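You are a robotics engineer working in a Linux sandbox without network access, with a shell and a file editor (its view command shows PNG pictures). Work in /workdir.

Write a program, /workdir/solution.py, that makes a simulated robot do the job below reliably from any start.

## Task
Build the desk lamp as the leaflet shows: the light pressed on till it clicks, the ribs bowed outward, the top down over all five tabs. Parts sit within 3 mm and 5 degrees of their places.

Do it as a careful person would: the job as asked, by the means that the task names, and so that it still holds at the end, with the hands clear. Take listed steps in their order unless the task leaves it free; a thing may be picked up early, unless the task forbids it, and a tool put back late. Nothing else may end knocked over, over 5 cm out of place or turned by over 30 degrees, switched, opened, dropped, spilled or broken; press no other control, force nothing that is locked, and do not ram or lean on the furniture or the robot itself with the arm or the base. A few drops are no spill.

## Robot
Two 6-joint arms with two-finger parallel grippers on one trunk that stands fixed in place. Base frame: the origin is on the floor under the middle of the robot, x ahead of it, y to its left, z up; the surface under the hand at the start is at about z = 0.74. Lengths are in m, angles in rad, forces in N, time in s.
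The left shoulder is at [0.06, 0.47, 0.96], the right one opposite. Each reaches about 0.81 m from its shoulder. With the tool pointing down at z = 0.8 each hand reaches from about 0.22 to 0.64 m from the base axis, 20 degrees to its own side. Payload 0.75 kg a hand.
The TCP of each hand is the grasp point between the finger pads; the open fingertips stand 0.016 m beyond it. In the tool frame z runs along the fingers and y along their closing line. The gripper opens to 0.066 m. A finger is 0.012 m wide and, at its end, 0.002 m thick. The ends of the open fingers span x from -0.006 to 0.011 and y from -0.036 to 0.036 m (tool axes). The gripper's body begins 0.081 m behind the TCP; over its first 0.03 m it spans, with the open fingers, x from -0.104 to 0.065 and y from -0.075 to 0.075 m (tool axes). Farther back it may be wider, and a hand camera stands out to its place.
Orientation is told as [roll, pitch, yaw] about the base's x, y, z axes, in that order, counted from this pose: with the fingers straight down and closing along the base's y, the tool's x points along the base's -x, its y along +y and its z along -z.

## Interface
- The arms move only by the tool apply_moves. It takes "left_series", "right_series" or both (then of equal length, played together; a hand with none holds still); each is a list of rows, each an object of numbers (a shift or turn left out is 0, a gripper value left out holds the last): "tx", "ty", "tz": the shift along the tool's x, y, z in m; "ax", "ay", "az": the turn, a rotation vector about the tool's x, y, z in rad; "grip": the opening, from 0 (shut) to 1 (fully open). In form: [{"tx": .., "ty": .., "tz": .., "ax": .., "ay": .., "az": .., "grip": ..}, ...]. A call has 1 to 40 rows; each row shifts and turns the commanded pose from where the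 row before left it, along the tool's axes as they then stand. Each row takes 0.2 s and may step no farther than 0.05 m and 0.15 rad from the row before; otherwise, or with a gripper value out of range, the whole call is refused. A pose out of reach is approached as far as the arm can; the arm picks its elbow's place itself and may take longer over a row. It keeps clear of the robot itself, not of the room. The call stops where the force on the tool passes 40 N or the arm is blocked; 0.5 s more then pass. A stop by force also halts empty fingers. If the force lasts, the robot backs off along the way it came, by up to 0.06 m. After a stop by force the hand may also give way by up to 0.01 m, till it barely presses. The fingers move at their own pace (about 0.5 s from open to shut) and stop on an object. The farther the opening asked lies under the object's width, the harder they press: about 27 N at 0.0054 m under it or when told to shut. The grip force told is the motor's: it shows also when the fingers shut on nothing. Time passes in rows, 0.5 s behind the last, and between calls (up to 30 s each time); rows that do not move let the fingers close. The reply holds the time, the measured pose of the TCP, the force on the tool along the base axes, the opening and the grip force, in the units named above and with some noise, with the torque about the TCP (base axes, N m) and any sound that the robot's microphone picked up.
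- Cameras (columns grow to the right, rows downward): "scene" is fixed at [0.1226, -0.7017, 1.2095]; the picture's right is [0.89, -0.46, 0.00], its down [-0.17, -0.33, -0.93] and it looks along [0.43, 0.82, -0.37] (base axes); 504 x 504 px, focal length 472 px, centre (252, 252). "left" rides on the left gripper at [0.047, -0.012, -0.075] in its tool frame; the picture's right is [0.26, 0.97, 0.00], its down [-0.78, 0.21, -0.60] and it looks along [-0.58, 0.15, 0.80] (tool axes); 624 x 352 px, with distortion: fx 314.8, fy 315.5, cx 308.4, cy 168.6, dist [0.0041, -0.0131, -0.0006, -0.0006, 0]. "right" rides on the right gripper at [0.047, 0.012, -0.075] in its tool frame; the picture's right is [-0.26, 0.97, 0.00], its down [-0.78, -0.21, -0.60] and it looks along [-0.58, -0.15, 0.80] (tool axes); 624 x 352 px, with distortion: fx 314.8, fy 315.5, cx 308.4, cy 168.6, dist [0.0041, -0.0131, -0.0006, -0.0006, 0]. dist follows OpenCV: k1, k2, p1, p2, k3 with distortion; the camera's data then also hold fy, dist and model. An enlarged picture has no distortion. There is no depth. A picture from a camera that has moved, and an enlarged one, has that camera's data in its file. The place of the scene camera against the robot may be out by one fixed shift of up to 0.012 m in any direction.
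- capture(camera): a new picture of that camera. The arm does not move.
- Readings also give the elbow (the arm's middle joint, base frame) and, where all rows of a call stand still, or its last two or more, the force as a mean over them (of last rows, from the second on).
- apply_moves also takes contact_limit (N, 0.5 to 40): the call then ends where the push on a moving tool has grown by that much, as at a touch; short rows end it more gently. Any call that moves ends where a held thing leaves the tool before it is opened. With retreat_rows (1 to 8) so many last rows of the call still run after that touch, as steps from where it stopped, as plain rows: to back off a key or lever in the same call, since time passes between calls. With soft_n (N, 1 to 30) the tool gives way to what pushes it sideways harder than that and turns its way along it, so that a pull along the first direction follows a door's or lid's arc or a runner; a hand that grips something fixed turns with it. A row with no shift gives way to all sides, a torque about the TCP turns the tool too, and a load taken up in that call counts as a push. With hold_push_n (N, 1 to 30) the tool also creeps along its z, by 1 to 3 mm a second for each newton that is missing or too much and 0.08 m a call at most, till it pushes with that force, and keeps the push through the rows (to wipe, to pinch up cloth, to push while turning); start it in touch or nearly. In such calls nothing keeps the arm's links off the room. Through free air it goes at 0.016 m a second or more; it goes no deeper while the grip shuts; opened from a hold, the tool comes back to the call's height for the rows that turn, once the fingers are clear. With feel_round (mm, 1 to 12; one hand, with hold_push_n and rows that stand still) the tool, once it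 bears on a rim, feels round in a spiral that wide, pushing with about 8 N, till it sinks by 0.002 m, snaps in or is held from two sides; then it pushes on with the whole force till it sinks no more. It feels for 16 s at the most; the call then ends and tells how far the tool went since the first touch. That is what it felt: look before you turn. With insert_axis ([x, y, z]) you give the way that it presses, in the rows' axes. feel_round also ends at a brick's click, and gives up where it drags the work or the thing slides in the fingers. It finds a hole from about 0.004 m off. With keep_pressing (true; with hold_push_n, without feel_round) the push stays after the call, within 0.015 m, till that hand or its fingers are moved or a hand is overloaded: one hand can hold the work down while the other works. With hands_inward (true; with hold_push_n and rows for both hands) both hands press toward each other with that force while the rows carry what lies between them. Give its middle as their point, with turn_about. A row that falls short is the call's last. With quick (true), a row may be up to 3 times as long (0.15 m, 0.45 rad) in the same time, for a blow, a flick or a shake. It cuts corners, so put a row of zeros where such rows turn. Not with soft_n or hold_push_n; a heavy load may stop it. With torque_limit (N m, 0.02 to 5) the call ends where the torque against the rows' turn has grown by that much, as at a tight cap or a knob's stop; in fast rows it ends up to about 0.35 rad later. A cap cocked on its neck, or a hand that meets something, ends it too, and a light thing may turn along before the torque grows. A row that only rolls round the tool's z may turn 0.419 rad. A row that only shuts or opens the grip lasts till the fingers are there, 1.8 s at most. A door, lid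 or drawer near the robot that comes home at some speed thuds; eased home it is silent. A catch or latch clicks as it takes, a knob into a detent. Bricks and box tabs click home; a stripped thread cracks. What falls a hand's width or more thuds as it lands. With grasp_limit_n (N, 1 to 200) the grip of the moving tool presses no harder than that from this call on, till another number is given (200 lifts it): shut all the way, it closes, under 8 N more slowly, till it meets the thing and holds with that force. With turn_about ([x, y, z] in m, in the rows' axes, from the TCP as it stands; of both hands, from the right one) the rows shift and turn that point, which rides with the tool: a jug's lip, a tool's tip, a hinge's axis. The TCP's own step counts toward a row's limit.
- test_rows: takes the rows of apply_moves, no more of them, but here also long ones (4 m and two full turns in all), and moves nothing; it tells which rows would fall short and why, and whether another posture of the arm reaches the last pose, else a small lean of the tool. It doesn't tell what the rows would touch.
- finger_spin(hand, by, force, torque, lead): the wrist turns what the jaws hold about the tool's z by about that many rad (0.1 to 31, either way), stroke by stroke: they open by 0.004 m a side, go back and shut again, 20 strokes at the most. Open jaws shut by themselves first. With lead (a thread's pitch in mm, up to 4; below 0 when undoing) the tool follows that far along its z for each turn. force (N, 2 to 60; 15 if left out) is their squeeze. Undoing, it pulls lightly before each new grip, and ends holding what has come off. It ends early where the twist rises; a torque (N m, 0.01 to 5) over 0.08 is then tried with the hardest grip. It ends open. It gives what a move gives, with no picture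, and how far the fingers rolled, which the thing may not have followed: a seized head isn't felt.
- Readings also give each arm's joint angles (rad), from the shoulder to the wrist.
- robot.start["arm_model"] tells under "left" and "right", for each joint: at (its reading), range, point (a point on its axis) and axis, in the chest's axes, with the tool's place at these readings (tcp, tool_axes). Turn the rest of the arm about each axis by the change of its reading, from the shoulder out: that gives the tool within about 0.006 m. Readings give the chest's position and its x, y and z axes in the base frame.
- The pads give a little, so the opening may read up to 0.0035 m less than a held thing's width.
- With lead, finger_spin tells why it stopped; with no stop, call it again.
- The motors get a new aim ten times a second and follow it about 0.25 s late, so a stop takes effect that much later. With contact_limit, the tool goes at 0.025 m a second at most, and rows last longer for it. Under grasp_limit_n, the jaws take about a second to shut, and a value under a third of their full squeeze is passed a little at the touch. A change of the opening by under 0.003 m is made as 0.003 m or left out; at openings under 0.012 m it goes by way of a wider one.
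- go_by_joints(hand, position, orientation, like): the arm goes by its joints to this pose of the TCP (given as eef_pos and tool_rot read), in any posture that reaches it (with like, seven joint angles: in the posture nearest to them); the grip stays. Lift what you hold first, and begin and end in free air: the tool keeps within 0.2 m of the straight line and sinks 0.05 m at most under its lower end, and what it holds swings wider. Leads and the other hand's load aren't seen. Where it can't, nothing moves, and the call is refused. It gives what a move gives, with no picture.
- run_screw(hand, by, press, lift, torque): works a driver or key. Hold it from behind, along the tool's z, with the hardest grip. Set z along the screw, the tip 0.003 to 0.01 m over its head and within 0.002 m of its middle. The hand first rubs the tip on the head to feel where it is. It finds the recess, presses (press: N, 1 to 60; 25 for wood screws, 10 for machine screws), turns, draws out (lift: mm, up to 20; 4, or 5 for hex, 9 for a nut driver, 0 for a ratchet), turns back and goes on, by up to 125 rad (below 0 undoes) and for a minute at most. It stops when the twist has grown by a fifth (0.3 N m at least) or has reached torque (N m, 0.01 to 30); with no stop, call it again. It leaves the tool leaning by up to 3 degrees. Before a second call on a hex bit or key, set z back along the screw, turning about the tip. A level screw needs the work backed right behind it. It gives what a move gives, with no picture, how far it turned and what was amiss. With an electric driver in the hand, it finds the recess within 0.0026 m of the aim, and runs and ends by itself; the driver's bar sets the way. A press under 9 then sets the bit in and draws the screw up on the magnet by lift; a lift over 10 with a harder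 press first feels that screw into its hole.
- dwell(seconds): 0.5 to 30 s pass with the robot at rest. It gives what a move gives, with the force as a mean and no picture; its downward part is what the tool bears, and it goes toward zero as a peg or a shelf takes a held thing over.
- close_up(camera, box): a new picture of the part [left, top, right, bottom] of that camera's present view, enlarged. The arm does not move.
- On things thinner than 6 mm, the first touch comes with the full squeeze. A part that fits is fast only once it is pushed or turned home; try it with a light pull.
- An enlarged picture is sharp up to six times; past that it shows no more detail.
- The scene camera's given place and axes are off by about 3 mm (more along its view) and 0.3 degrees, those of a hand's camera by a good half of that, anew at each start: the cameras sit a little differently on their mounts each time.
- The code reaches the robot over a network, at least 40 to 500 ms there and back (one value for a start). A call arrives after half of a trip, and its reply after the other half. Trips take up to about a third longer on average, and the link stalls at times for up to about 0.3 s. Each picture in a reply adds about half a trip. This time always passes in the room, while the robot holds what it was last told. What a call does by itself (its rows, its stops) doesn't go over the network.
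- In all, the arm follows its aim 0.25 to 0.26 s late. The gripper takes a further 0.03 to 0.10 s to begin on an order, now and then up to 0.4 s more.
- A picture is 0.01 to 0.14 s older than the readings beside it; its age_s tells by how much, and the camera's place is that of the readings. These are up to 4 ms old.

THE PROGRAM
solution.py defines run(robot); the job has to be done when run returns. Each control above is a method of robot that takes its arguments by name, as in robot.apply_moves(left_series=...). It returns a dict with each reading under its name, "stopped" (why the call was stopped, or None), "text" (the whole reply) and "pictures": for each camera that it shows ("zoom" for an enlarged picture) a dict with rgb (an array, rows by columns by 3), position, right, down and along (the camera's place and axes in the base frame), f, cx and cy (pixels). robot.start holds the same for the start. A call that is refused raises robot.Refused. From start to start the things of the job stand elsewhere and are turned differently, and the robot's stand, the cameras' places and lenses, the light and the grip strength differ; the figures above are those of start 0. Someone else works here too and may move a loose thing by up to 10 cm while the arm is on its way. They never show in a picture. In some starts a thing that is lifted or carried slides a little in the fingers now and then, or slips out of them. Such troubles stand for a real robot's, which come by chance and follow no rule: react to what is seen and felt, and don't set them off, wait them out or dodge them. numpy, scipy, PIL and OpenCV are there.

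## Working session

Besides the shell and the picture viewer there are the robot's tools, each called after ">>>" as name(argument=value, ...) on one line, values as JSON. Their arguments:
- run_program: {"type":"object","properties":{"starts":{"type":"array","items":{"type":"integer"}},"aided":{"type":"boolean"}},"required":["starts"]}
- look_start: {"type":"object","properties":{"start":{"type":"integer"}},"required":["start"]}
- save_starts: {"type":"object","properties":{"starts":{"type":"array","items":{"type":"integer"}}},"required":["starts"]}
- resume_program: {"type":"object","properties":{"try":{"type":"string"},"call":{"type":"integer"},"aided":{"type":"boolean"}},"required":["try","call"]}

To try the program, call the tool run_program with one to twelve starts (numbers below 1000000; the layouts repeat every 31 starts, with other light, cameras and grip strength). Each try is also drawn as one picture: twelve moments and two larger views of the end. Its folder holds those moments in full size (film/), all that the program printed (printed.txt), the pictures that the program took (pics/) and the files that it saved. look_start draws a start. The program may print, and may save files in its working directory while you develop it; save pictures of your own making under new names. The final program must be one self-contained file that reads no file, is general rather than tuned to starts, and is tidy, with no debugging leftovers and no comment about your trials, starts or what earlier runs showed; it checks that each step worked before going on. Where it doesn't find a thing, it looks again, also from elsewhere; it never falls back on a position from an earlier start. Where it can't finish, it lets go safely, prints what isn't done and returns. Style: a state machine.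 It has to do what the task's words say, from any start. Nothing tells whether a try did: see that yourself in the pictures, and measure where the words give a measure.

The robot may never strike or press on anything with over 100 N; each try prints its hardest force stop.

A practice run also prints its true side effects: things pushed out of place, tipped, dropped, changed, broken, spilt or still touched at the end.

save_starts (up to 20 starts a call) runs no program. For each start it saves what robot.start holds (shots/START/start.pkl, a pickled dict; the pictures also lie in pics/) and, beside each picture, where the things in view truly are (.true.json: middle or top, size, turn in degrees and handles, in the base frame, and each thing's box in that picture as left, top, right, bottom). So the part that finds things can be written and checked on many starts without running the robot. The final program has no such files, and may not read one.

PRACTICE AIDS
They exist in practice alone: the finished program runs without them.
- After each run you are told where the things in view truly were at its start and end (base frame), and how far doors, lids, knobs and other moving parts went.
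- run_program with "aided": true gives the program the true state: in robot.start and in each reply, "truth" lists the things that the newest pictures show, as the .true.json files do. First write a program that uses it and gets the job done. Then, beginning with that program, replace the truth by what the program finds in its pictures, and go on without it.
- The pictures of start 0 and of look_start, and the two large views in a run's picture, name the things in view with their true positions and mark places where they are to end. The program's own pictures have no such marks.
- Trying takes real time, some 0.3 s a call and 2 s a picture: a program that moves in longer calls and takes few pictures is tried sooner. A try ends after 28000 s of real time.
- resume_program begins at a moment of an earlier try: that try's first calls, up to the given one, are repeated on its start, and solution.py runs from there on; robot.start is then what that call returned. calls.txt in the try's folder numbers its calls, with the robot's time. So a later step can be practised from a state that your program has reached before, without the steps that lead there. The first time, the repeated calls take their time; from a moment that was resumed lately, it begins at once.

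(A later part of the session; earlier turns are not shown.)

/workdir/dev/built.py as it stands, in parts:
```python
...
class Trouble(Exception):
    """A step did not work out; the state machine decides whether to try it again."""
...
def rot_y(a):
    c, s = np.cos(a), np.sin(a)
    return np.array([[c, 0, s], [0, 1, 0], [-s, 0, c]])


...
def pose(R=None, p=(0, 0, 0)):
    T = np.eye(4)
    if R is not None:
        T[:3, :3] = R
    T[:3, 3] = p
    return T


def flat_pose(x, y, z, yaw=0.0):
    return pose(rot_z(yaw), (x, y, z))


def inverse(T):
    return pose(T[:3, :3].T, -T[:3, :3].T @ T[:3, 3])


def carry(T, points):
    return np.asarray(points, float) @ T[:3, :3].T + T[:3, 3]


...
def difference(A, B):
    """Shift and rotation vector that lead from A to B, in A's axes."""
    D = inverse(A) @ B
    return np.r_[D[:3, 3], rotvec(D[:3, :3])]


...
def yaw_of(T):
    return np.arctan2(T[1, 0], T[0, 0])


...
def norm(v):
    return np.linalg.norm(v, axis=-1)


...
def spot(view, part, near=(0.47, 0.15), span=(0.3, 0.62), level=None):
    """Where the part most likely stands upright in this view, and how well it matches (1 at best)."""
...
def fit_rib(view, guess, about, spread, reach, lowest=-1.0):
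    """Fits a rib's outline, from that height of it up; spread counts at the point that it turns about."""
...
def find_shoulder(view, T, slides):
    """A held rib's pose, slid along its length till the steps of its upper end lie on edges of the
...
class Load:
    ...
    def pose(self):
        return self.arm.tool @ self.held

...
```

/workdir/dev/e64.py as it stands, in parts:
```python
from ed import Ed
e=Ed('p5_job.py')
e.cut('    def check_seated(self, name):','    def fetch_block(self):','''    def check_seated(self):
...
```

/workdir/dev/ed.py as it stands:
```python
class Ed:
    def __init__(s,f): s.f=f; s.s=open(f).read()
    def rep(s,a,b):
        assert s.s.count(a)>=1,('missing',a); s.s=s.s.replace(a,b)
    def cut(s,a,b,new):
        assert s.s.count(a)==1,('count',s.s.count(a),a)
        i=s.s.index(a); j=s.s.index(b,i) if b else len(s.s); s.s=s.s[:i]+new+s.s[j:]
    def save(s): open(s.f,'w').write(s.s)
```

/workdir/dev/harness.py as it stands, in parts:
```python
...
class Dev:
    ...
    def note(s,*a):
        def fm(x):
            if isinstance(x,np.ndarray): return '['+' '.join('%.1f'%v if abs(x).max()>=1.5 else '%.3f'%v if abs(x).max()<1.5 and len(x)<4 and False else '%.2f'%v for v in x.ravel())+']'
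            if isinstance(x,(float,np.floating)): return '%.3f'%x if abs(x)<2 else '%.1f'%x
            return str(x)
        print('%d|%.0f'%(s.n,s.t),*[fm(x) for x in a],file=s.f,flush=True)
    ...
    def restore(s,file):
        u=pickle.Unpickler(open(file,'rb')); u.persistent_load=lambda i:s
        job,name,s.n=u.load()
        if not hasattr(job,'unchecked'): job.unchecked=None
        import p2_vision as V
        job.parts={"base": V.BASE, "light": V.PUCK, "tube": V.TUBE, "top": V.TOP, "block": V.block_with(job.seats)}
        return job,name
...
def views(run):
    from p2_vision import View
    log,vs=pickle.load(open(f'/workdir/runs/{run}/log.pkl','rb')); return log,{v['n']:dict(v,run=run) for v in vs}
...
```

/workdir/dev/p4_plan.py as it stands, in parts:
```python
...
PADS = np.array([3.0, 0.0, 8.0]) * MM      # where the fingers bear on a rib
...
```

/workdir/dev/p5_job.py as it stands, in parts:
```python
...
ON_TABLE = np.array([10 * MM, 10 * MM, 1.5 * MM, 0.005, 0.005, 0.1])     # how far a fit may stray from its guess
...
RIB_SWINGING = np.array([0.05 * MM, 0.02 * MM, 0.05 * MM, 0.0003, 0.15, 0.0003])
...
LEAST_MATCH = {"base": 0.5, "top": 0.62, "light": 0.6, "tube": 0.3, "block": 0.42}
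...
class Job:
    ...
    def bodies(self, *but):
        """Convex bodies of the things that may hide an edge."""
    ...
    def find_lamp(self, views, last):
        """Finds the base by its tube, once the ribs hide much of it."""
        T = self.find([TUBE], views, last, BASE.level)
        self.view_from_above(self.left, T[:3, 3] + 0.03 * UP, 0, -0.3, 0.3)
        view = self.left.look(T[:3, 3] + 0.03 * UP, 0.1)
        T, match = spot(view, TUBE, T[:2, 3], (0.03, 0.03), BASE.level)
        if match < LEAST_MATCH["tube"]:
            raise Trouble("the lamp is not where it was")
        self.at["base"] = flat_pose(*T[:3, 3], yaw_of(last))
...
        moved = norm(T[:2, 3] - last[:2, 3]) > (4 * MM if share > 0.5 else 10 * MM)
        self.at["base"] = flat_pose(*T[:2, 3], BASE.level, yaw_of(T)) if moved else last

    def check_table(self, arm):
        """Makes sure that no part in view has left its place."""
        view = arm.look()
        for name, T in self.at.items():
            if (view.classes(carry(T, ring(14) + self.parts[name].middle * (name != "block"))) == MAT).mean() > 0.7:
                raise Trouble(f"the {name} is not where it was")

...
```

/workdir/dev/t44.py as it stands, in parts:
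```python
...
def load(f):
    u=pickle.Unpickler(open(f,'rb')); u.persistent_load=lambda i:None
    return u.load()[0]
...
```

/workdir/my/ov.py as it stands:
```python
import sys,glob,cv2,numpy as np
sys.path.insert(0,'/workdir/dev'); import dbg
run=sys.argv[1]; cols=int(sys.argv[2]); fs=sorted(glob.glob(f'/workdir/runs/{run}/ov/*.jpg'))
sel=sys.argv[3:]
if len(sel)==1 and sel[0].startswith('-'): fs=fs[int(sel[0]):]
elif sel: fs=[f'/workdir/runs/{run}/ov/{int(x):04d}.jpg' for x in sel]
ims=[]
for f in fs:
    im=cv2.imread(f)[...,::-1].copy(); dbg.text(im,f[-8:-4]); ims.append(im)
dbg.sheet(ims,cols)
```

View /workdir/my/m2.png

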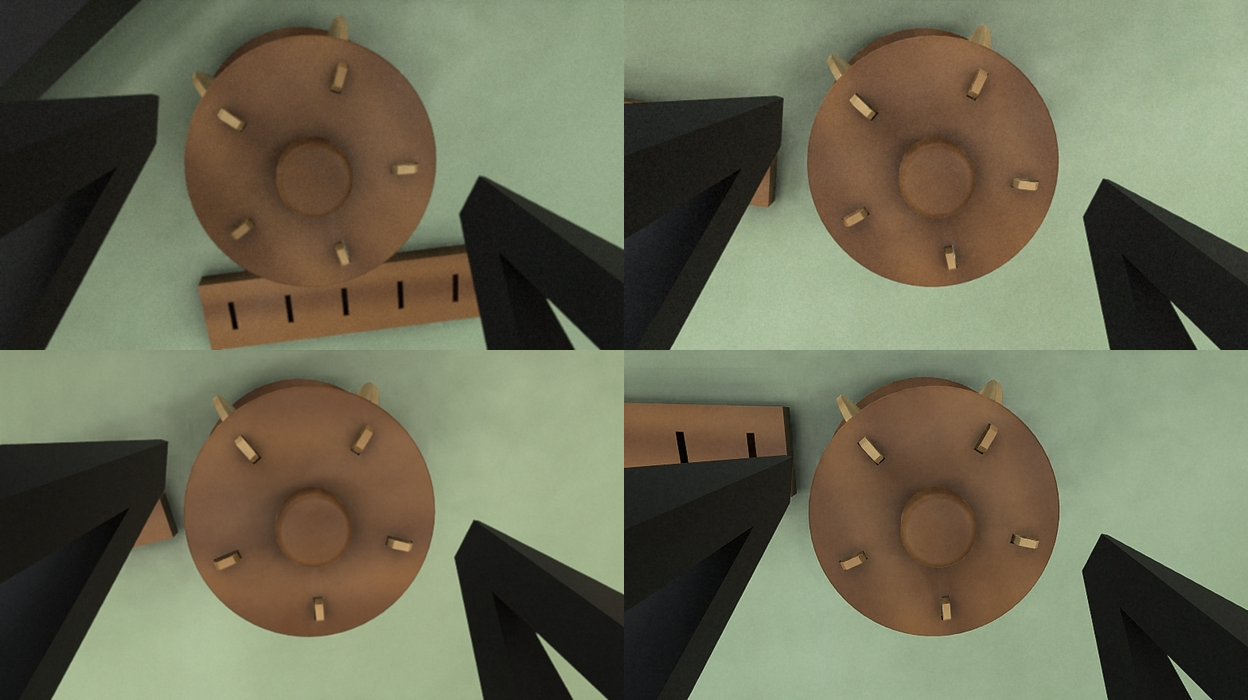

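```bash
cd /workdir/runs; echo lamp; grep -h -B1 "  lamp " 04[5-9]*/notes.txt 05*/notes.txt | grep -v "^--" | awk '{printf "%s ", ($2=="spotted"? $4 : "-> "$3" "$4" "$5";")}'; echo; for p in base block light top tube; do echo -n "spotted $p: "; grep -h "spotted $p" 04[7-9]*/notes.txt 05*/notes.txt | awk '{print $4}' | sort -n | head -12 | tr '\n' ' '; echo; done; echo -n "tube fit: "; grep -h "tube True" 05*/notes.txt | sed 's/.*(//; s/,.*//' | sort -n | head -5 | cut -c1-5 | tr '\n' ' '; echo; echo -n "base here: "; grep -h "base here" 05*/notes.txt | awk '{print $4"/"$5}' | sort -n | head -12 | tr '\n' ' '; echo; echo -n "rib: "; grep -h "   rib " 05*/notes.txt | awk '{print $3"/"$4}' | sort -n | head -12 | tr '\n' ' '; echo; echo -n "slot: "; grep -h "   slot " 05*/notes.txt | awk '{print $3"/"$4}' | sort -n | head -12 | tr '\n' ' ';echo; echo -n "held: "; grep -h "   held [01]" 05*/notes.txt | awk '{print $3}' | sort -n | head -12 | tr '\n' ' '; echo; echo -n "taps: "; for d in 05[378]*; do awk '/== set_rib/{if(n>m)m=n;n=0} /sink 10.5/{n++} END{if(n>m)m=n; printf "%d ",m}' $d/notes.txt; done
```

```text
lamp
0.500 -> 0.391 0.943 83; 0.547 -> 0.438 0.953 61; 0.547 -> 0.438 0.974 187; 0.516 -> 0.391 0.910 61; 0.469 -> 0.344 0.985 64; 
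spotted base: 0.643 0.696 0.714 0.738 0.750 0.750 0.774 0.786 0.792 0.798 0.804 0.821 
spotted block: 0.320 0.373 0.413 0.441 0.458 0.487 0.522 0.522 0.544 0.550 0.551 0.559 
spotted light: 0.667 0.854 0.854 0.896 0.937 0.937 0.937 0.937 0.937 0.937 0.937 0.938 
spotted top: 0.839 0.875 0.893 0.946 0.964 0.982 0.982 0.982 1.000 1.000 1.000 1.000 
spotted tube: 0.234 0.234 0.297 0.312 0.312 0.312 0.312 0.328 0.328 0.344 0.391 0.438 
tube fit: 0.041 0.048 0.645 0.854 0.895 
base here: 0.000/0 0.582/46 0.627/74 0.757/56 0.761/54 0.779/60 0.800/60 0.805/62 0.808/63 0.822/60 0.824/56 0.824/61 
rib: 0.521/25 0.537/29 0.543/51 0.547/47 0.571/44 0.577/45 0.579/44 0.582/46 0.584/45 0.585/38 0.586/41 0.587/44 
slot: 0.507/73 0.521/75 0.646/93 0.757/109 0.785/113 0.799/115 0.805/62 0.839/78 0.840/68 0.846/77 0.847/122 0.854/117 
held: 0.526 0.709 0.739 0.746 0.746 0.750 0.755 0.761 0.786 0.789 0.789 0.793 
taps: 2 4 1 1 4 1 4 2 1 3 1 3 3 1 3 2 3 2 2 1 1 2 1 6 1 1 2 2 2 1 4 3 3 2 5 1 
```

```bash
cd /workdir/dev; cat > e65.py <<'E'
from ed import Ed
e=Ed('p5_job.py')
e.cut('        T, match = spot(view, TUBE, T[:2, 3], (0.03, 0.03), BASE.level)','    def check_table','''        T, match = spot(view, TUBE, T[:2, 3], (0.03, 0.03), BASE.level)
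        if T is None:
            raise Trouble("the lamp is not where it was")
        self.at["base"] = flat_pose(*T[:3, 3], yaw_of(last))
        T, share, _ = fit(view, BASE.edges, self.at["base"], ON_TABLE, 4 * MM, self.bodies())
        self.robot.note("  lamp", match, share, _, difference(last, T) * 1000)  # DBG
        if share < 0.5 and match < LEAST_MATCH["tube"]:
            del self.at["base"]
            raise Trouble("the lamp is not where it was")
        moved = norm(T[:2, 3] - last[:2, 3]) > (4 * MM if share > 0.5 else 10 * MM)
        self.at["base"] = flat_pose(*T[:2, 3], BASE.level, yaw_of(T)) if moved else last

''')
e.save()
E
python3 e65.py; cd /workdir/runs; for d in 05[378]*; do awk -v d=$d '/== set_rib/{if(n>=4)print d,s;n=0;s=$1} /sink 10.5/{n++} END{if(n>=4)print d,s}' $d/notes.txt; done; awk '/== set_rib/{c++} c>=1' 057_start82/notes.txt | grep -v "settle\|coarse\|base here" | cut -c1-140 | awk '/== set_rib/{b=""} {b=b"\n"$0} /stands/{if(gsub(/sink 10.5/,"sink 10.5",b)>=4)print b}'
```

```text
053_start106 271|561
053_start106 358|749
053_start109 323|553
053_start75 391|668
057_start82 299|542
058_start89 288|440
058_start93 352|576

299|542 == set_rib real 688
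299|542   bring at 0.996
304|554   held 0.959 [1.8 -0.3 -4.1 -3.6 -20.7 2.8] tilt 1.450 []
304|554   slot 0.646 93 [0.25 0.07 0.02 -0.00 0.09 0.62]
308|565   sink 10.5 [2.0 -1.0 14.3] [-0.12 -0.37 0.09] [-0.1 -0.3 3.7]
312|569   held 0.980 [-1.1 0.1 0.1 1.1 13.3 0.3] tilt 0.294 []
312|569   slot 0.965 139 [0.22 -0.01 0.03 -0.00 0.13 -1.33]
315|577   sink 10.5 [2.5 -1.0 15.3] [-0.17 -0.48 0.01] [0.7 -0.8 5.7]
319|581   held 0.980 [-1.3 0.0 0.3 -0.3 16.0 -0.6] tilt 0.636 []
319|581   slot 0.946 87 [0.17 0.09 0.02 -0.00 0.10 0.30]
323|591   sink 10.5 [2.7 -2.4 16.0] [-0.35 -0.80 -0.13] [-1.4 0.0 3.5]
327|595   held 0.953 [-0.6 -0.1 -0.1 -1.1 7.2 -0.2] tilt 0.579 []
327|595   slot 0.951 137 [0.22 -0.03 0.03 -0.00 0.11 -1.35]
331|606   sink 10.5 [3.3 -1.3 15.6] [-0.30 -0.66 -0.06] [0.6 -0.6 2.4]
335|610   held 0.974 [-1.2 0.1 0.3 1.2 14.8 0.0] tilt 0.336 []
335|610   slot 0.976 83 [0.31 0.01 0.02 -0.00 0.12 -0.96]
338|618   sink 10.5 [1.7 -1.4 15.6] [-0.19 -0.29 -0.12] [-0.5 0.9 4.3]
342|622   held 0.974 [-1.3 -0.1 0.1 -0.6 15.6 0.2] tilt 0.397 []
342|622   slot 0.965 139 [0.3 -0.1 0.0 -0.0 0.1 -2.9]
345|630   sink 10.5 [0.5 -1.3 11.1] [0.03 -0.07 0.00] [-0.6 0.2 -1.5]
346|632   sink 6.5 [0.8 -1.4 7.7] [-0.02 -0.14 0.06] [0.60 -0.10 -0.40]
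347|634   sink -3.0 [1.8 -1.8 0.6] [-0.11 -0.33 0.03] [-0.6 0.6 2.9]
352|641   stands 0.874 [0.87 0.90 0.88] [2.1 -1.2 -0.5] [0.17 -0.40 -0.17]
```

```bash
cd /workdir/runs; grep -l "leant\|hardest" 04[5-9]*/notes.txt 05*/notes.txt; grep -h ">>" 04[7-9]*/notes.txt 05[02378]*/notes.txt | sed 's/^[0-9|]* *//; s/row [0-9]*/row N/' | cut -c1-160 | sort | uniq -c | sort -rn | head -20; python3 - <<'E'
import pickle,glob,numpy as np
best=[]
for f in sorted(glob.glob('/workdir/runs/05[378]*/log.pkl')):
    log,vs=pickle.load(open(f,'rb'))
    for k,name,a,r,tag in log:
        for s in('left','right'):
            if s+'_wrist_force' in r: best.append((float(np.linalg.norm(r[s+'_wrist_force'])),f.split('/')[-2],k,tag,s))
best.sort(reverse=True)
import collections
m={}
for b in best: m.setdefault((b[3],b[4]),b)
for b in list(m.values())[:12]: print(b)
E
```

```text
051_start61/notes.txt
     62 >> None | heard: snap
     12 >> stopped in row N (left hand): the held thing left the tool; the commanded pose is now the measured one | 
(22.951252689123532, '057_start64', 302, 'set_rib', 'left')
(17.98026696131067, '058_start85', 127, 'press_light', 'left')
(17.740913167027227, '057_start82', 486, 'take_part', 'left')
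(17.605112893702216, '053_start105', 52, 'place_base', 'left')
(8.086408349817612, '053_start76', 188, 'take_rib', 'left')
(8.022468448052631, '053_start75', 44, 'survey', 'left')
(7.824960063795853, '058_start91', 161, 'set_round', 'left')
(7.419568720619818, '057_start71', 31, 'survey', 'right')
(7.147726911403373, '053_start77', 186, 'fetch_block', 'right')
(7.031358332498779, '058_start92', 129, 'recover', 'left')
(7.0178344238091, '058_start88', 395, 'return_block', 'right')
(5.954829972383762, '058_start86', 162, 'take_part', 'right')
```

```bash
cd /workdir/runs; awk -F'|' '$1>=290 && $1<=312' 057_start64/notes.txt | cut -c1-150; echo; awk -F'|' '$1>=474 && $1<=496' 057_start82/notes.txt | cut -c1-150; python3 - <<'E'
import pickle,glob,numpy as np
for run,lo,hi in (('057_start64',298,306),('057_start82',483,490)):
    log,vs=pickle.load(open(f'/workdir/runs/{run}/log.pkl','rb'))
    for k,name,a,r,tag in log:
        if lo<=k<=hi and 'left_wrist_force' in r: print(k,name,len(a.get('left_series',[])),r['left_eef_pos'],r['left_wrist_force'],r['left_grip_width'])
E
```

```text
290|493    settle left [0.91 -0.46 -0.20] [0.20 -0.01 0.07] trim [0.0 1.8 0.9 0.0 0.0 0.0]
291|494   before [0.9 -0.3 -0.1 3.6 -0.2 1.1]
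292|494   held coarse 3.7 0.802 [0.4 -0.1 0.4 -9.4 -0.1 -12.4]
293|494   held 0.953 [0.3 -0.2 0.4 -7.3 -0.1 -4.5] tilt 0.086 []
294|499 == set_rib real 712
294|499   bring at 1.006
297|507   base here 0.917 66 [-0.2 0.4 -0.1 3.3 -3.5 -0.0]
297|507   held coarse 1.998 0.146 [-3.6 0.0 7.1 0.0 61.3 0.0]
298|507   held 0.899 [15.9 2.6 6.1 22.3 -211.5 9.7] tilt 12.2 []
298|507   slot 0.875 63 [0.3 -0.0 0.0 0.0 0.0 2.5]
300|512    settle left [1.3 4.1 -10.1] [-1.21 -0.25 -0.24] trim [0.0 6.8 2.2 0.0 0.0 0.0]
301|515    settle left [0.6 5.0 -9.7] [-1.32 -0.39 -0.28] trim [0.0 11.8 4.6 0.0 0.0 0.0]
302|517   sink 10.5 [0.1 -9.0 23.5] [-1.47 0.97 0.70] [-3.2 2.4 22.6]
305|520   base here 0.931 54 [-0.1 0.7 -0.9 0.3 -1.1 10.1]
305|520   held coarse 2.6 0.250 [33.5 -0.0 6.9 -0.0 -517.4 0.0]
306|520   held 0.526 [15.1 -1.4 2.6 -6.7 -185.7 -0.1] tilt 11.4 []
306|520   slot 0.955 63 [-0.1 -0.5 0.0 0.0 0.0 -5.0]
308|526    settle left [7.3 -1.4 3.9] [0.59 0.52 -0.54] trim [0.0 6.8 1.8 0.0 0.0 0.0]
309|528    settle left [6.8 -0.2 3.3] [0.30 0.53 -0.52] trim [0.0 1.8 -0.3 0.0 0.0 0.0]
310|530   sink 10.5 [5.5 -3.2 14.2] [-0.24 0.12 0.43] [-4.5 4.6 10.5]

474|866   measure top 1.000 [0.80 0.80] 161 d [-0.34 -0.13 -0.56] tilt 0.232
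479|878    settle left [-0.96 -1.41 0.17] [0.19 -0.14 -0.15] trim [0.0 -2.1 -1.7 0.0 0.0 0.0]
480|881    settle left [0.04 -0.59 -0.30] [0.14 0.15 -0.01] trim [0.0 -1.6 -1.2 0.0 0.0 0.0]
481|881   measure top 0.643 [0.94 0.92] 97 d [-1.41 -1.05 0.32] tilt 0.257
482|884   at grasp [-0.41 -0.73 -0.08] [-0.02 0.10 -0.39]
483|885   gripped top 32.0 30.0
484|885   measure top 0.554 [0.82 0.80] 70 d [0.55 -0.95 0.62] tilt 0.314
484|885   in hand top [4.9 -0.3 21.2]
484|885   bring at 0.818
490|898 == decide real 1130
490|898 == take_part real 1130
495|905   measure top 1.000 [0.95 0.96] 193 d [4.8 0.9 -0.6] tilt 0.014
299 apply_moves 6 [0.4596, 0.3591, 0.8627] [-2.8, 2.3, 12.4] 0.0029
300 apply_moves 7 [0.4589, 0.3587, 0.8625] [-1.4, 2.2, 8.5] 0.0029
301 apply_moves 7 [0.4599, 0.3581, 0.8623] [-2.6, 3.4, 14.4] 0.0029
302 apply_moves 7 [0.4623, 0.357, 0.8546] [-3.2, 2.4, 22.6] 0.0032
303 apply_moves 6 [0.458, 0.3564, 0.8546] [0.4, 0.5, 5.6] 0.0029
304 apply_moves 6 [0.4571, 0.3576, 0.8608] [0.2, 1.3, -0.2] 0.0029
483 apply_moves 1 [0.329, 0.3429, 0.7664] [0.8, -0.6, -0.1] 0.032
485 apply_moves 15 [0.3547, 0.4202, 0.7729] [-0.5, 0.0, -0.4] 0.0317
486 apply_moves 6 [0.3605, 0.4189, 0.769] [-5.3, 2.1, 16.8] 0.0317
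487 apply_moves 2 [0.362, 0.4185, 0.7696] [1.2, -0.2, 0.9] 0.0317
488 apply_moves 1 [0.361, 0.4185, 0.7696] [0.5, 0.1, -0.9] 0.0538
489 apply_moves 10 [0.3414, 0.3989, 0.8582] [-0.7, 0.4, 0.4] 0.0538
490 apply_moves 1 [0.3414, 0.3989, 0.8581] [0.0, 0.1, 0.2] 0.0658
```

```bash
cd /workdir/runs; awk -F'|' '$1>=310 && $1<=345' 057_start64/notes.txt | cut -c1-150; python3 /workdir/my/ov.py 057_start64 2 292 297 298 305 306 313
```

```text
310|530   sink 10.5 [5.5 -3.2 14.2] [-0.24 0.12 0.43] [-4.5 4.6 10.5]
313|534   base here 0.955 63 [-1.2 1.0 -1.0 6.5 -1.1 3.6]
313|534   held coarse 3.3 0.512 [-0.5 -0.0 -5.1 0.0 7.8 -0.1]
314|534   held 0.804 [-14.3 -1.2 -2.4 -9.0 168.6 -7.7] tilt 9.1 []
314|534   slot 0.957 66 [0.3 0.8 -0.0 0.0 -0.0 -1.8]
316|539    settle left [2.0 -0.3 1.3] [0.25 0.21 -0.11] trim [0.00 -0.03 -0.52 0.00 0.00 0.00]
317|541    settle left [2.2 -1.0 2.2] [0.24 0.19 -0.12] trim [0.0 -1.6 -3.0 0.0 0.0 0.0]
318|543   sink 10.5 [0.1 -0.8 11.3] [-0.27 0.11 0.12] [0.3 -0.1 1.6]
319|545   sink 6.5 [0.1 -1.4 6.5] [-0.27 -0.02 0.03] [0.80 0.20 -1.20]
320|547   sink -3.0 [-0.0 -1.3 -2.4] [-0.36 0.14 -0.21] [-0.10 0.60 1.10]
325|553   stands 0.938 [0.94 0.92 0.59] [1.7 -2.0 -2.5] [-0.13 -1.44 -0.31]
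325|553 == decide real 803
325|553 == take_rib real 803
328|558   measure block 0.785 [0.70 0.70] 293 d [-0.8 0.8 2.4] tilt 0.222
332|565    settle left [-0.49 -0.69 -0.33] [0.03 -0.09 0.09] trim [0.0 -2.5 -1.1 0.0 0.0 0.0]
333|565   rib 0.728 59 [-0.19 -0.71 -0.96] [-0.00 0.14 0.39]
336|572    settle left [-0.21 0.08 0.43] [-0.01 -0.12 0.15] trim [0.0 -2.6 -1.6 0.0 0.0 0.0]
337|572   before [0.9 0.4 -0.0 -3.9 3.3 1.4]
338|572   held coarse 3.7 0.775 [1.5 0.3 1.0 2.0 -0.1 2.9]
339|572   held 0.953 [1.4 0.3 1.0 1.6 -0.1 5.0] tilt 0.134 []
340|576 == set_rib real 830
340|576   bring at 1.005
343|584   base here 0.932 68 [-0.3 -0.1 -0.0 3.1 1.8 3.0]
343|584   held coarse 3.0 0.719 [0.04 -0.09 0.01 -0.71 -0.66 0.02]
344|584   held 0.946 [-0.1 -0.2 0.0 -4.9 0.6 -5.2] tilt 0.186 []
344|584   slot 0.986 142 [0.46 -0.01 0.02 0.00 0.12 -0.36]
```

View /workdir/my/m1.png

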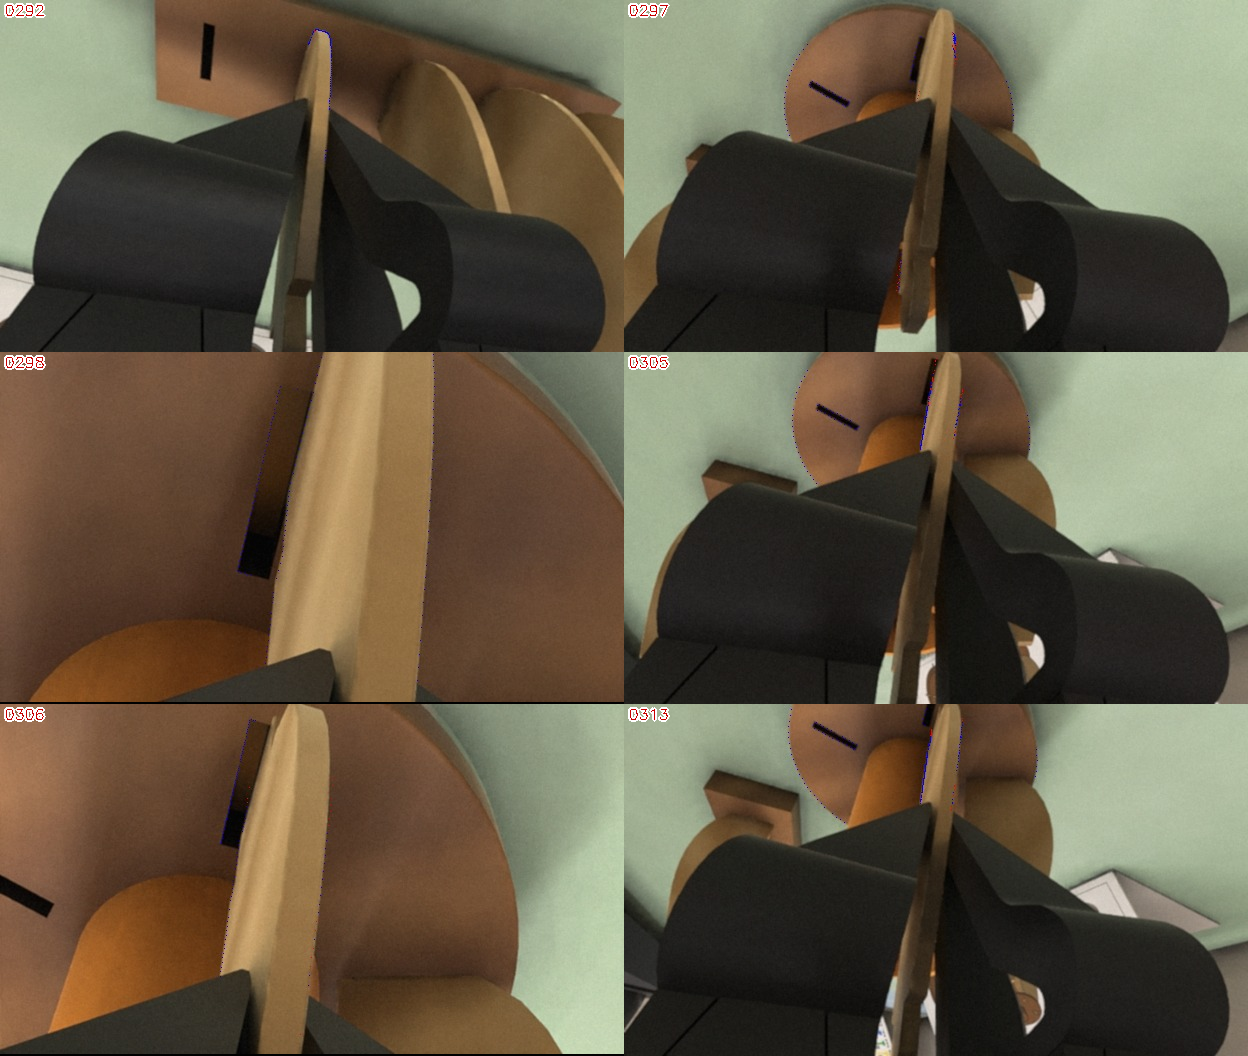

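```bash
cd /workdir/runs; python3 - <<'E'
import glob,re,numpy as np
rows=[]
for d in sorted(glob.glob('05[378]*')):
    for l in open(d+'/notes.txt'):
        m=re.match(r'(\d+)\|\d+   held coarse (\S+) (\S+) (?:\d+ )?\[(.*)\]',l)
        if m: rows.append((d,int(m[1]),float(m[2]),float(m[3]),*map(float,m[4].split())))
print(len(rows)); sh=np.array([r[3] for r in rows]); print(np.percentile(sh,[1,5,25,50]), np.percentile([r[2] for r in rows],[1,5,25,50]))
for r in rows:
    if r[3]<0.52 or abs(r[6])>3 or abs(r[8])>40: print(r)
E
```

```text
419
[0.37018 0.5674  0.719   0.782  ] [1.38986 1.8798  2.7     3.2    ]
('053_start105', 242, 3.5, 0.723, 2.0, 0.0, -5.0, -0.0, -27.4, 0.0)
('053_start105', 379, 4.5, 0.647, 2.9, -0.1, -5.5, -0.7, -41.5, 0.1)
('053_start106', 331, 3.9, 0.913, 1.7, 0.1, -3.9, 0.8, -26.1, 0.1)
('053_start107', 287, 4.7, 0.5, 0.11, 0.03, 0.19, 0.42, -0.65, 0.02)
('053_start108', 328, 4.3, 0.843, 2.2, 0.0, -4.1, -0.2, -32.5, 0.1)
('053_start80', 293, 2.6, 0.37, -0.03, -0.06, 0.03, -0.33, 0.86, -0.12)
('053_start80', 302, 2.6, 0.39, -2.7, -0.0, 0.8, 0.2, 42.0, -0.0)
('053_start80', 310, 2.8, 0.571, -3.0, 0.0, 1.1, 0.2, 48.4, -0.0)
('057_start64', 297, 1.998, 0.146, -3.6, 0.0, 7.1, 0.0, 61.3, 0.0)
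('057_start64', 305, 2.6, 0.25, 33.5, -0.0, 6.9, -0.0, -517.4, 0.0)
('057_start64', 313, 3.3, 0.512, -0.5, -0.0, -5.1, 0.0, 7.8, -0.1)
('057_start65', 227, 4.3, 0.38, 0.1, 0.02, -0.01, 0.22, -1.11, 0.01)
('057_start66', 208, 3.2, 0.438, 0.08, 0.01, -0.21, 0.16, -0.9, 0.01)
('057_start67', 189, 3.5, 0.371, 1.2, 0.0, -2.5, 0.2, -17.5, 0.1)
('057_start67', 219, 3.8, 0.865, 2.9, -0.1, -5.3, -1.0, -42.5, 0.3)
('057_start67', 249, 3.4, 0.868, 1.9, 0.2, -3.7, 0.9, -28.0, 0.0)
('057_start67', 278, 3.9, 0.848, 2.4, -0.1, -3.9, -0.9, -34.6, 0.2)
('057_start69', 225, 3.9, 0.756, 2.2, 0.1, -5.1, 0.0, -32.5, 0.1)
('057_start69', 346, 4.3, 0.547, 4.7, 0.0, -10.8, -0.1, -60.4, 0.0)
('057_start72', 228, 4.2, 0.58, 2.7, -0.0, -6.0, -0.2, -35.9, -0.1)
('057_start73', 180, 4.0, 0.568, 3.4, -0.0, -10.7, -0.2, -44.0, 0.1)
('057_start82', 303, 5.0, 0.697, 1.5, -0.1, -4.1, -0.4, -20.7, 0.0)
('057_start82', 400, 3.8, 0.85, 1.4, 0.0, -3.8, 0.1, -21.2, 0.2)
('058_start83', 291, 2.8, 0.598, 2.2, -0.0, -3.5, -0.4, -30.7, 0.0)
('058_start83', 321, 4.6, 0.562, 2.7, -0.1, -5.5, -0.6, -38.1, -0.0)
('058_start85', 235, 0.682, 0.199, 7.9, 0.0, 2.6, 0.0, -125.6, -0.0)
('058_start85', 243, 1.956, 0.344, 14.6, -0.0, -0.6, -0.1, -201.1, -0.0)
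('058_start85', 274, 5.2, 0.683, 2.1, 0.2, -6.2, 0.9, -28.5, 0.3)
('058_start85', 303, 3.1, 0.754, 2.1, -0.1, -4.8, -0.8, -30.3, 0.0)
('058_start85', 334, 4.1, 0.718, 2.0, -0.1, -4.4, -0.7, -28.9, -0.0)
('058_start88', 292, 4.6, 0.665, 1.8, 0.1, -3.6, 0.4, -26.3, 0.1)
('058_start90', 191, 3.7, 0.709, 2.2, 0.0, -4.9, 0.0, -32.9, 0.2)
('058_start93', 257, 1.638, 0.679, 2.1, -0.1, -4.4, -0.9, -30.4, 0.1)
('058_start93', 318, 3.2, 0.786, 2.5, -0.1, -5.1, -0.7, -36.1, 0.1)
('058_start94', 317, 3.5, 0.421, 2.1, -0.0, -5.0, -0.2, -31.4, 0.0)
```

```bash
cd /workdir/runs; awk -F'|' '$1>=230 && $1<=258' 058_start85/notes.txt | cut -c1-150; python3 /workdir/my/ov.py 058_start85 2 230 235 236 243
```

```text
230|379   held coarse 3.2 0.831 [0.3 0.0 0.6 -0.8 -0.1 -4.1]
231|379   held 1.000 [0.2 -0.1 0.6 -0.7 -0.1 1.5] tilt 0.127 []
232|383 == set_rib real 505
232|383   bring at 1.004
235|391   base here 0.940 78 [-0.2 0.0 0.0 1.9 -2.4 1.1]
235|391   held coarse 0.682 0.199 [7.9 0.0 2.6 0.0 -125.6 -0.0]
236|391   held 0.860 [10.3 1.0 2.8 -1.5 -131.1 2.9] tilt 7.5 []
236|391   slot 0.924 133 [-0.32 -0.10 0.03 -0.00 0.12 0.58]
238|397    settle left [0.8 3.6 -6.4] [-0.89 -0.26 -0.09] trim [0.0 3.7 3.3 0.0 0.0 0.0]
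239|399    settle left [0.5 4.0 -6.3] [-1.01 -0.33 -0.27] trim [0.0 8.7 5.1 0.0 0.0 0.0]
240|401   sink 10.5 [-1.6 -9.3 24.1] [-1.6 0.9 0.5] [-4.3 2.9 21.4]
243|405   base here 0.897 52 [-0.1 -0.1 -0.3 -1.0 -1.5 7.8]
243|405   held coarse 1.956 0.344 [14.6 -0.0 -0.6 -0.1 -201.1 -0.0]
244|405   held 0.936 [0.4 -1.1 -0.4 -0.4 -4.7 -5.4] tilt 0.832 []
244|405   slot 0.986 72 [0.0 -0.3 0.0 0.0 0.0 -4.6]
246|411    settle left [1.9 -2.2 5.7] [0.57 0.32 -0.08] trim [0.0 3.7 1.5 0.0 0.0 0.0]
247|413    settle left [1.4 -0.1 3.9] [0.36 0.34 0.03] trim [0.0 -1.3 1.8 0.0 0.0 0.0]
248|415   sink 10.5 [0.0 1.0 8.4] [0.28 -0.13 0.02] [0.40 -0.30 -0.50]
249|417   sink 6.5 [0.3 1.3 3.7] [0.29 -0.14 0.10] [-0.40 -0.60 -1.10]
250|419   sink -3.0 [-0.31 -0.38 -0.58] [-0.16 0.22 -0.20] [-0.5 -0.6 5.3]
255|425   stands 0.945 [0.94 0.95 0.63] [0.33 0.64 -0.32] [-0.02 -0.30 -0.37]
255|425 == decide real 585
255|425 == take_rib real 585
258|430   measure block 0.752 [0.71 0.71] 295 d [-0.5 0.3 1.7] tilt 0.401
```

View /workdir/my/m1.png

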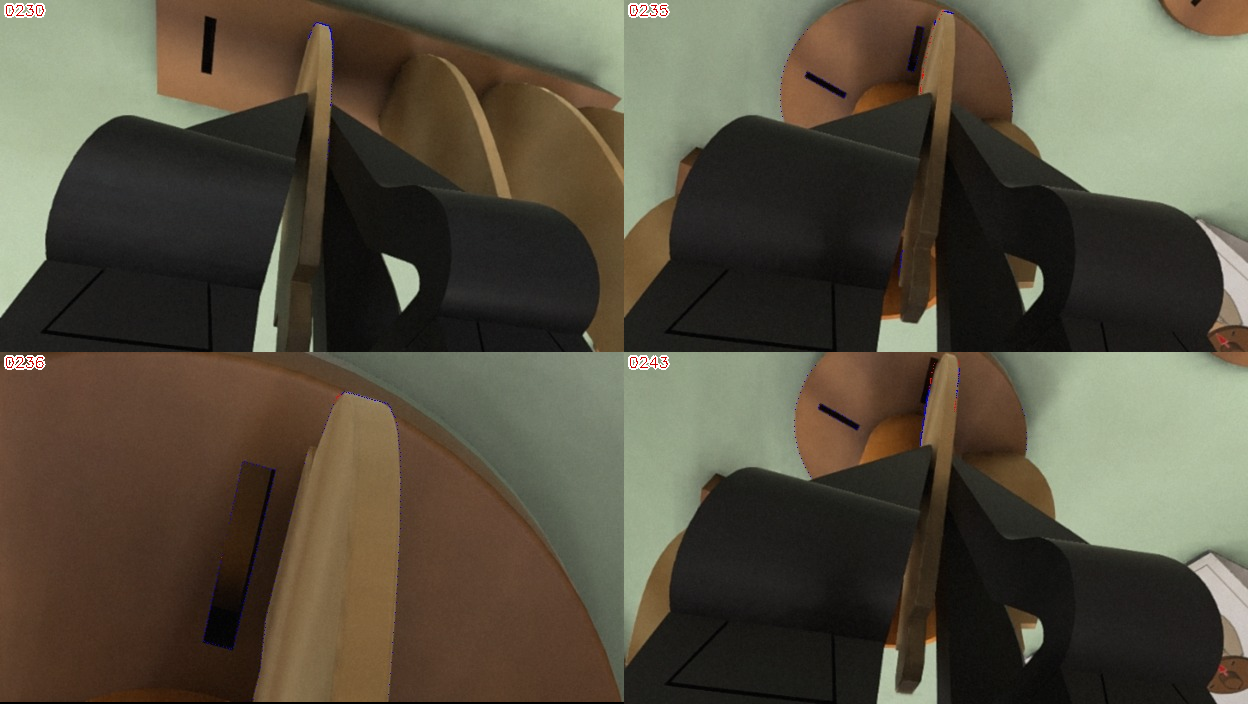

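```bash
cd /workdir/dev; cat > t52.py <<'E'
import glob,re,pickle,harness,time
from p5_job import *
cases=[]
for d in sorted(glob.glob('/workdir/runs/05[378]_start*')):
    run=d.split('/')[-1]; log,vs=harness.views(run)
    ns=[int(l.split('|')[0]) for l in open(d+'/notes.txt') if 'held coarse' in l]
    cks=sorted(glob.glob(d+'/ck_*.pkl'))
    for ck in cks:
        if not ck.endswith('set_rib.pkl'): continue
        n0=int(ck.split('ck_')[1][:4]); n1=min([int(c.split('ck_')[1][:4]) for c in cks if int(c.split('ck_')[1][:4])>n0])
        dev=harness.Dev.__new__(harness.Dev); job,_=harness.Dev.restore(dev,ck)
        for n in ns:
            if n0<n<=n1: cases.append((vs[n],job.calibration.tool('left',vs[n]['q']),job.load.held))
pickle.dump(cases,open('cases52.pkl','wb')); print(len(cases))
E
python3 t52.py; cat > t53.py <<'E'
import pickle,harness,time,sys
from p5_job import *
np.set_printoptions(precision=2,suppress=True,linewidth=170)
cases=pickle.load(open('cases52.pkl','rb'))
def one(view,T,pads):
    for reach, down, up in ((8, 20, 9), (5, 4, 4), (3, 2, 2), (2, 2, 2)):
        T = find_shoulder(view, T, np.arange(-down, up, 0.2) * MM)
        T, share = fit_rib(view, T, pads, RIB_SWINGING, reach * MM, -RIB_TAB-MM)
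    return T,share,view.shade
for d,tool,held in cases:
    if (d['run'],d['n']) not in (('057_start64',297),('057_start64',305),('057_start64',313),('058_start85',235),('058_start85',243),('057_start69',346),('053_start80',293),('057_start65',227),('058_start93',257)): continue
    view=harness.view(d); T0=tool@held; pads=carry(tool,PADS); pv=pose(None,carry(inverse(T0),pads))
    print(d['run'],d['n'])
    for sw in (0,-0.08,0.08,-0.16,0.16,-0.24,0.24):
        t=time.time(); T,share,shade=one(view,T0@pv@pose(rot_y(sw))@inverse(pv),pads)
        x=difference(T0@pv,T@pv); print('  ',sw,'share %.2f shade %.1f'%(share,shade),'x %.1f z %.1f swing %.3f'%(x[0]*1000,x[2]*1000,x[4]),'%.1fs'%(time.time()-t))
E
python3 t53.py
```

```text
239
053_start80 293
   0 share 0.37 shade 2.6 x 0.0 z 0.0 swing 0.001 0.8s
   -0.08 share 0.38 shade 2.4 x 0.0 z 0.0 swing 0.000 0.8s
   0.08 share 0.35 shade 2.3 x 0.0 z 0.2 swing -0.002 0.8s
   -0.16 share 0.35 shade 2.6 x 0.0 z 0.0 swing -0.000 0.7s
   0.16 share 0.21 shade 1.0 x -0.7 z 10.2 swing -0.066 0.5s
   -0.24 share 0.21 shade 1.0 x -0.7 z 10.2 swing -0.065 0.5s
   0.24 share 0.09 shade 0.0 x -8.0 z -23.3 swing 0.332 0.5s
057_start64 297
   0 share 0.15 shade 2.0 x 0.4 z 6.4 swing 0.061 0.5s
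   -0.08 share 0.06 shade 2.0 x -0.1 z 5.6 swing -0.019 0.5s
   0.08 share 0.14 shade 1.8 x 0.5 z 8.0 swing 0.061 0.5s
   -0.16 share 0.06 shade 2.0 x -0.1 z 6.0 swing -0.016 0.5s
   0.16 share 0.16 shade -0.2 x 0.1 z -3.2 swing -0.044 0.6s
   -0.24 share 0.15 shade 2.0 x 0.4 z 6.4 swing 0.061 0.6s
   0.24 share 0.10 shade 0.2 x 2.3 z -23.1 swing -0.099 0.7s
057_start64 305
   0 share 0.62 shade 2.5 x 0.6 z -2.5 swing -0.237 0.6s
   -0.08 share 0.62 shade 2.5 x 0.7 z -2.5 swing -0.237 0.5s
   0.08 share 0.63 shade 2.5 x 0.6 z -2.5 swing -0.237 0.5s
   -0.16 share 0.63 shade 2.5 x 0.6 z -2.5 swing -0.236 0.5s
   0.16 share 0.46 shade 1.5 x -2.2 z 6.8 swing -0.306 0.7s
   -0.24 share 0.63 shade 2.5 x 0.6 z -2.5 swing -0.237 0.5s
   0.24 share 0.64 shade 2.5 x 0.6 z -2.5 swing -0.236 0.5s
057_start64 313
   0 share 0.61 shade 1.7 x -0.2 z 1.0 swing -0.266 0.6s
   -0.08 share 0.65 shade 2.5 x 0.6 z -2.3 swing -0.242 0.6s
   0.08 share 0.59 shade 2.4 x 0.6 z -2.3 swing -0.243 0.6s
   -0.16 share 0.62 shade 2.5 x 0.6 z -2.3 swing -0.242 0.6s
   0.16 share 0.57 shade 2.4 x 0.6 z -2.3 swing -0.243 0.5s
   -0.24 share 0.57 shade 2.5 x 0.6 z -2.3 swing -0.242 0.6s
   0.24 share 0.62 shade 2.5 x 0.6 z -2.3 swing -0.243 0.6s
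057_start65 227
   0 share 0.38 shade 4.3 x 0.0 z -0.0 swing -0.001 0.8s
   -0.08 share 0.38 shade 4.3 x 0.0 z -0.0 swing -0.001 0.8s
   0.08 share 0.39 shade 4.3 x 0.0 z -0.2 swing -0.001 0.8s
   -0.16 share 0.15 shade 0.8 x -0.8 z 12.0 swing -0.068 0.7s
   0.16 share 0.38 shade 0.8 x -0.9 z -17.4 swing 0.053 0.5s
   -0.24 share 0.18 shade -0.5 x -0.4 z 8.0 swing -0.043 0.5s
   0.24 share 0.37 shade 0.7 x -0.8 z -16.4 swing 0.051 0.5s
057_start69 346
   0 share 0.55 shade 4.3 x 0.6 z -10.4 swing -0.060 0.5s
   -0.08 share 0.55 shade 4.4 x 0.6 z -10.4 swing -0.060 0.5s
   0.08 share 0.56 shade 4.3 x 0.6 z -10.4 swing -0.061 0.6s
   -0.16 share 0.55 shade 4.4 x 0.6 z -10.4 swing -0.060 0.5s
   0.16 share 0.55 shade 4.3 x 0.6 z -10.4 swing -0.060 0.6s
   -0.24 share 0.55 shade 4.4 x 0.6 z -10.4 swing -0.060 0.7s
   0.24 share 0.48 shade 1.6 x 0.9 z -14.4 swing -0.057 0.5s
058_start85 235
   0 share 0.20 shade 0.7 x -0.4 z 3.2 swing -0.126 0.5s
   -0.08 share 0.83 shade 2.8 x 0.4 z -9.6 swing -0.053 0.5s
   0.08 share 0.85 shade 2.8 x 0.4 z -9.4 swing -0.055 0.5s
   -0.16 share 0.87 shade 2.8 x 0.4 z -9.4 swing -0.055 0.5s
   0.16 share 0.83 shade 2.8 x 0.4 z -9.6 swing -0.053 0.5s
   -0.24 share 0.16 shade 0.9 x -0.2 z 2.0 swing -0.115 0.5s
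   0.24 share 0.44 shade 0.5 x 0.2 z -21.4 swing -0.011 0.5s
058_start85 243
   0 share 0.80 shade 3.9 x 0.8 z -5.7 swing -0.144 0.5s
   -0.08 share 0.24 shade 2.7 x -1.3 z 5.2 swing -0.238 0.5s
   0.08 share 0.21 shade 2.6 x -1.3 z 5.4 swing -0.240 0.5s
   -0.16 share 0.81 shade 3.8 x 0.8 z -6.1 swing -0.141 0.5s
   0.16 share 0.34 shade 2.2 x -1.0 z 5.7 swing -0.174 0.7s
   -0.24 share 0.81 shade 3.8 x 0.8 z -6.1 swing -0.141 0.5s
   0.24 share 0.37 shade 0.8 x 4.8 z -23.1 swing -0.204 0.7s
058_start93 257
   0 share 0.68 shade 1.6 x 0.1 z -4.2 swing -0.030 0.5s
   -0.08 share 0.71 shade 1.6 x 0.1 z -4.4 swing -0.029 0.5s
   0.08 share 0.72 shade 1.7 x 0.1 z -4.2 swing -0.031 0.5s
   -0.16 share 0.72 shade 1.5 x 0.1 z -4.2 swing -0.030 0.5s
   0.16 share 0.69 shade 1.5 x 0.1 z -4.6 swing -0.028 0.5s
   -0.24 share 0.35 shade 0.7 x -0.9 z 8.1 swing -0.109 0.5s
   0.24 share 0.15 shade -1.9 x -0.4 z -17.0 swing 0.023 0.5s
```

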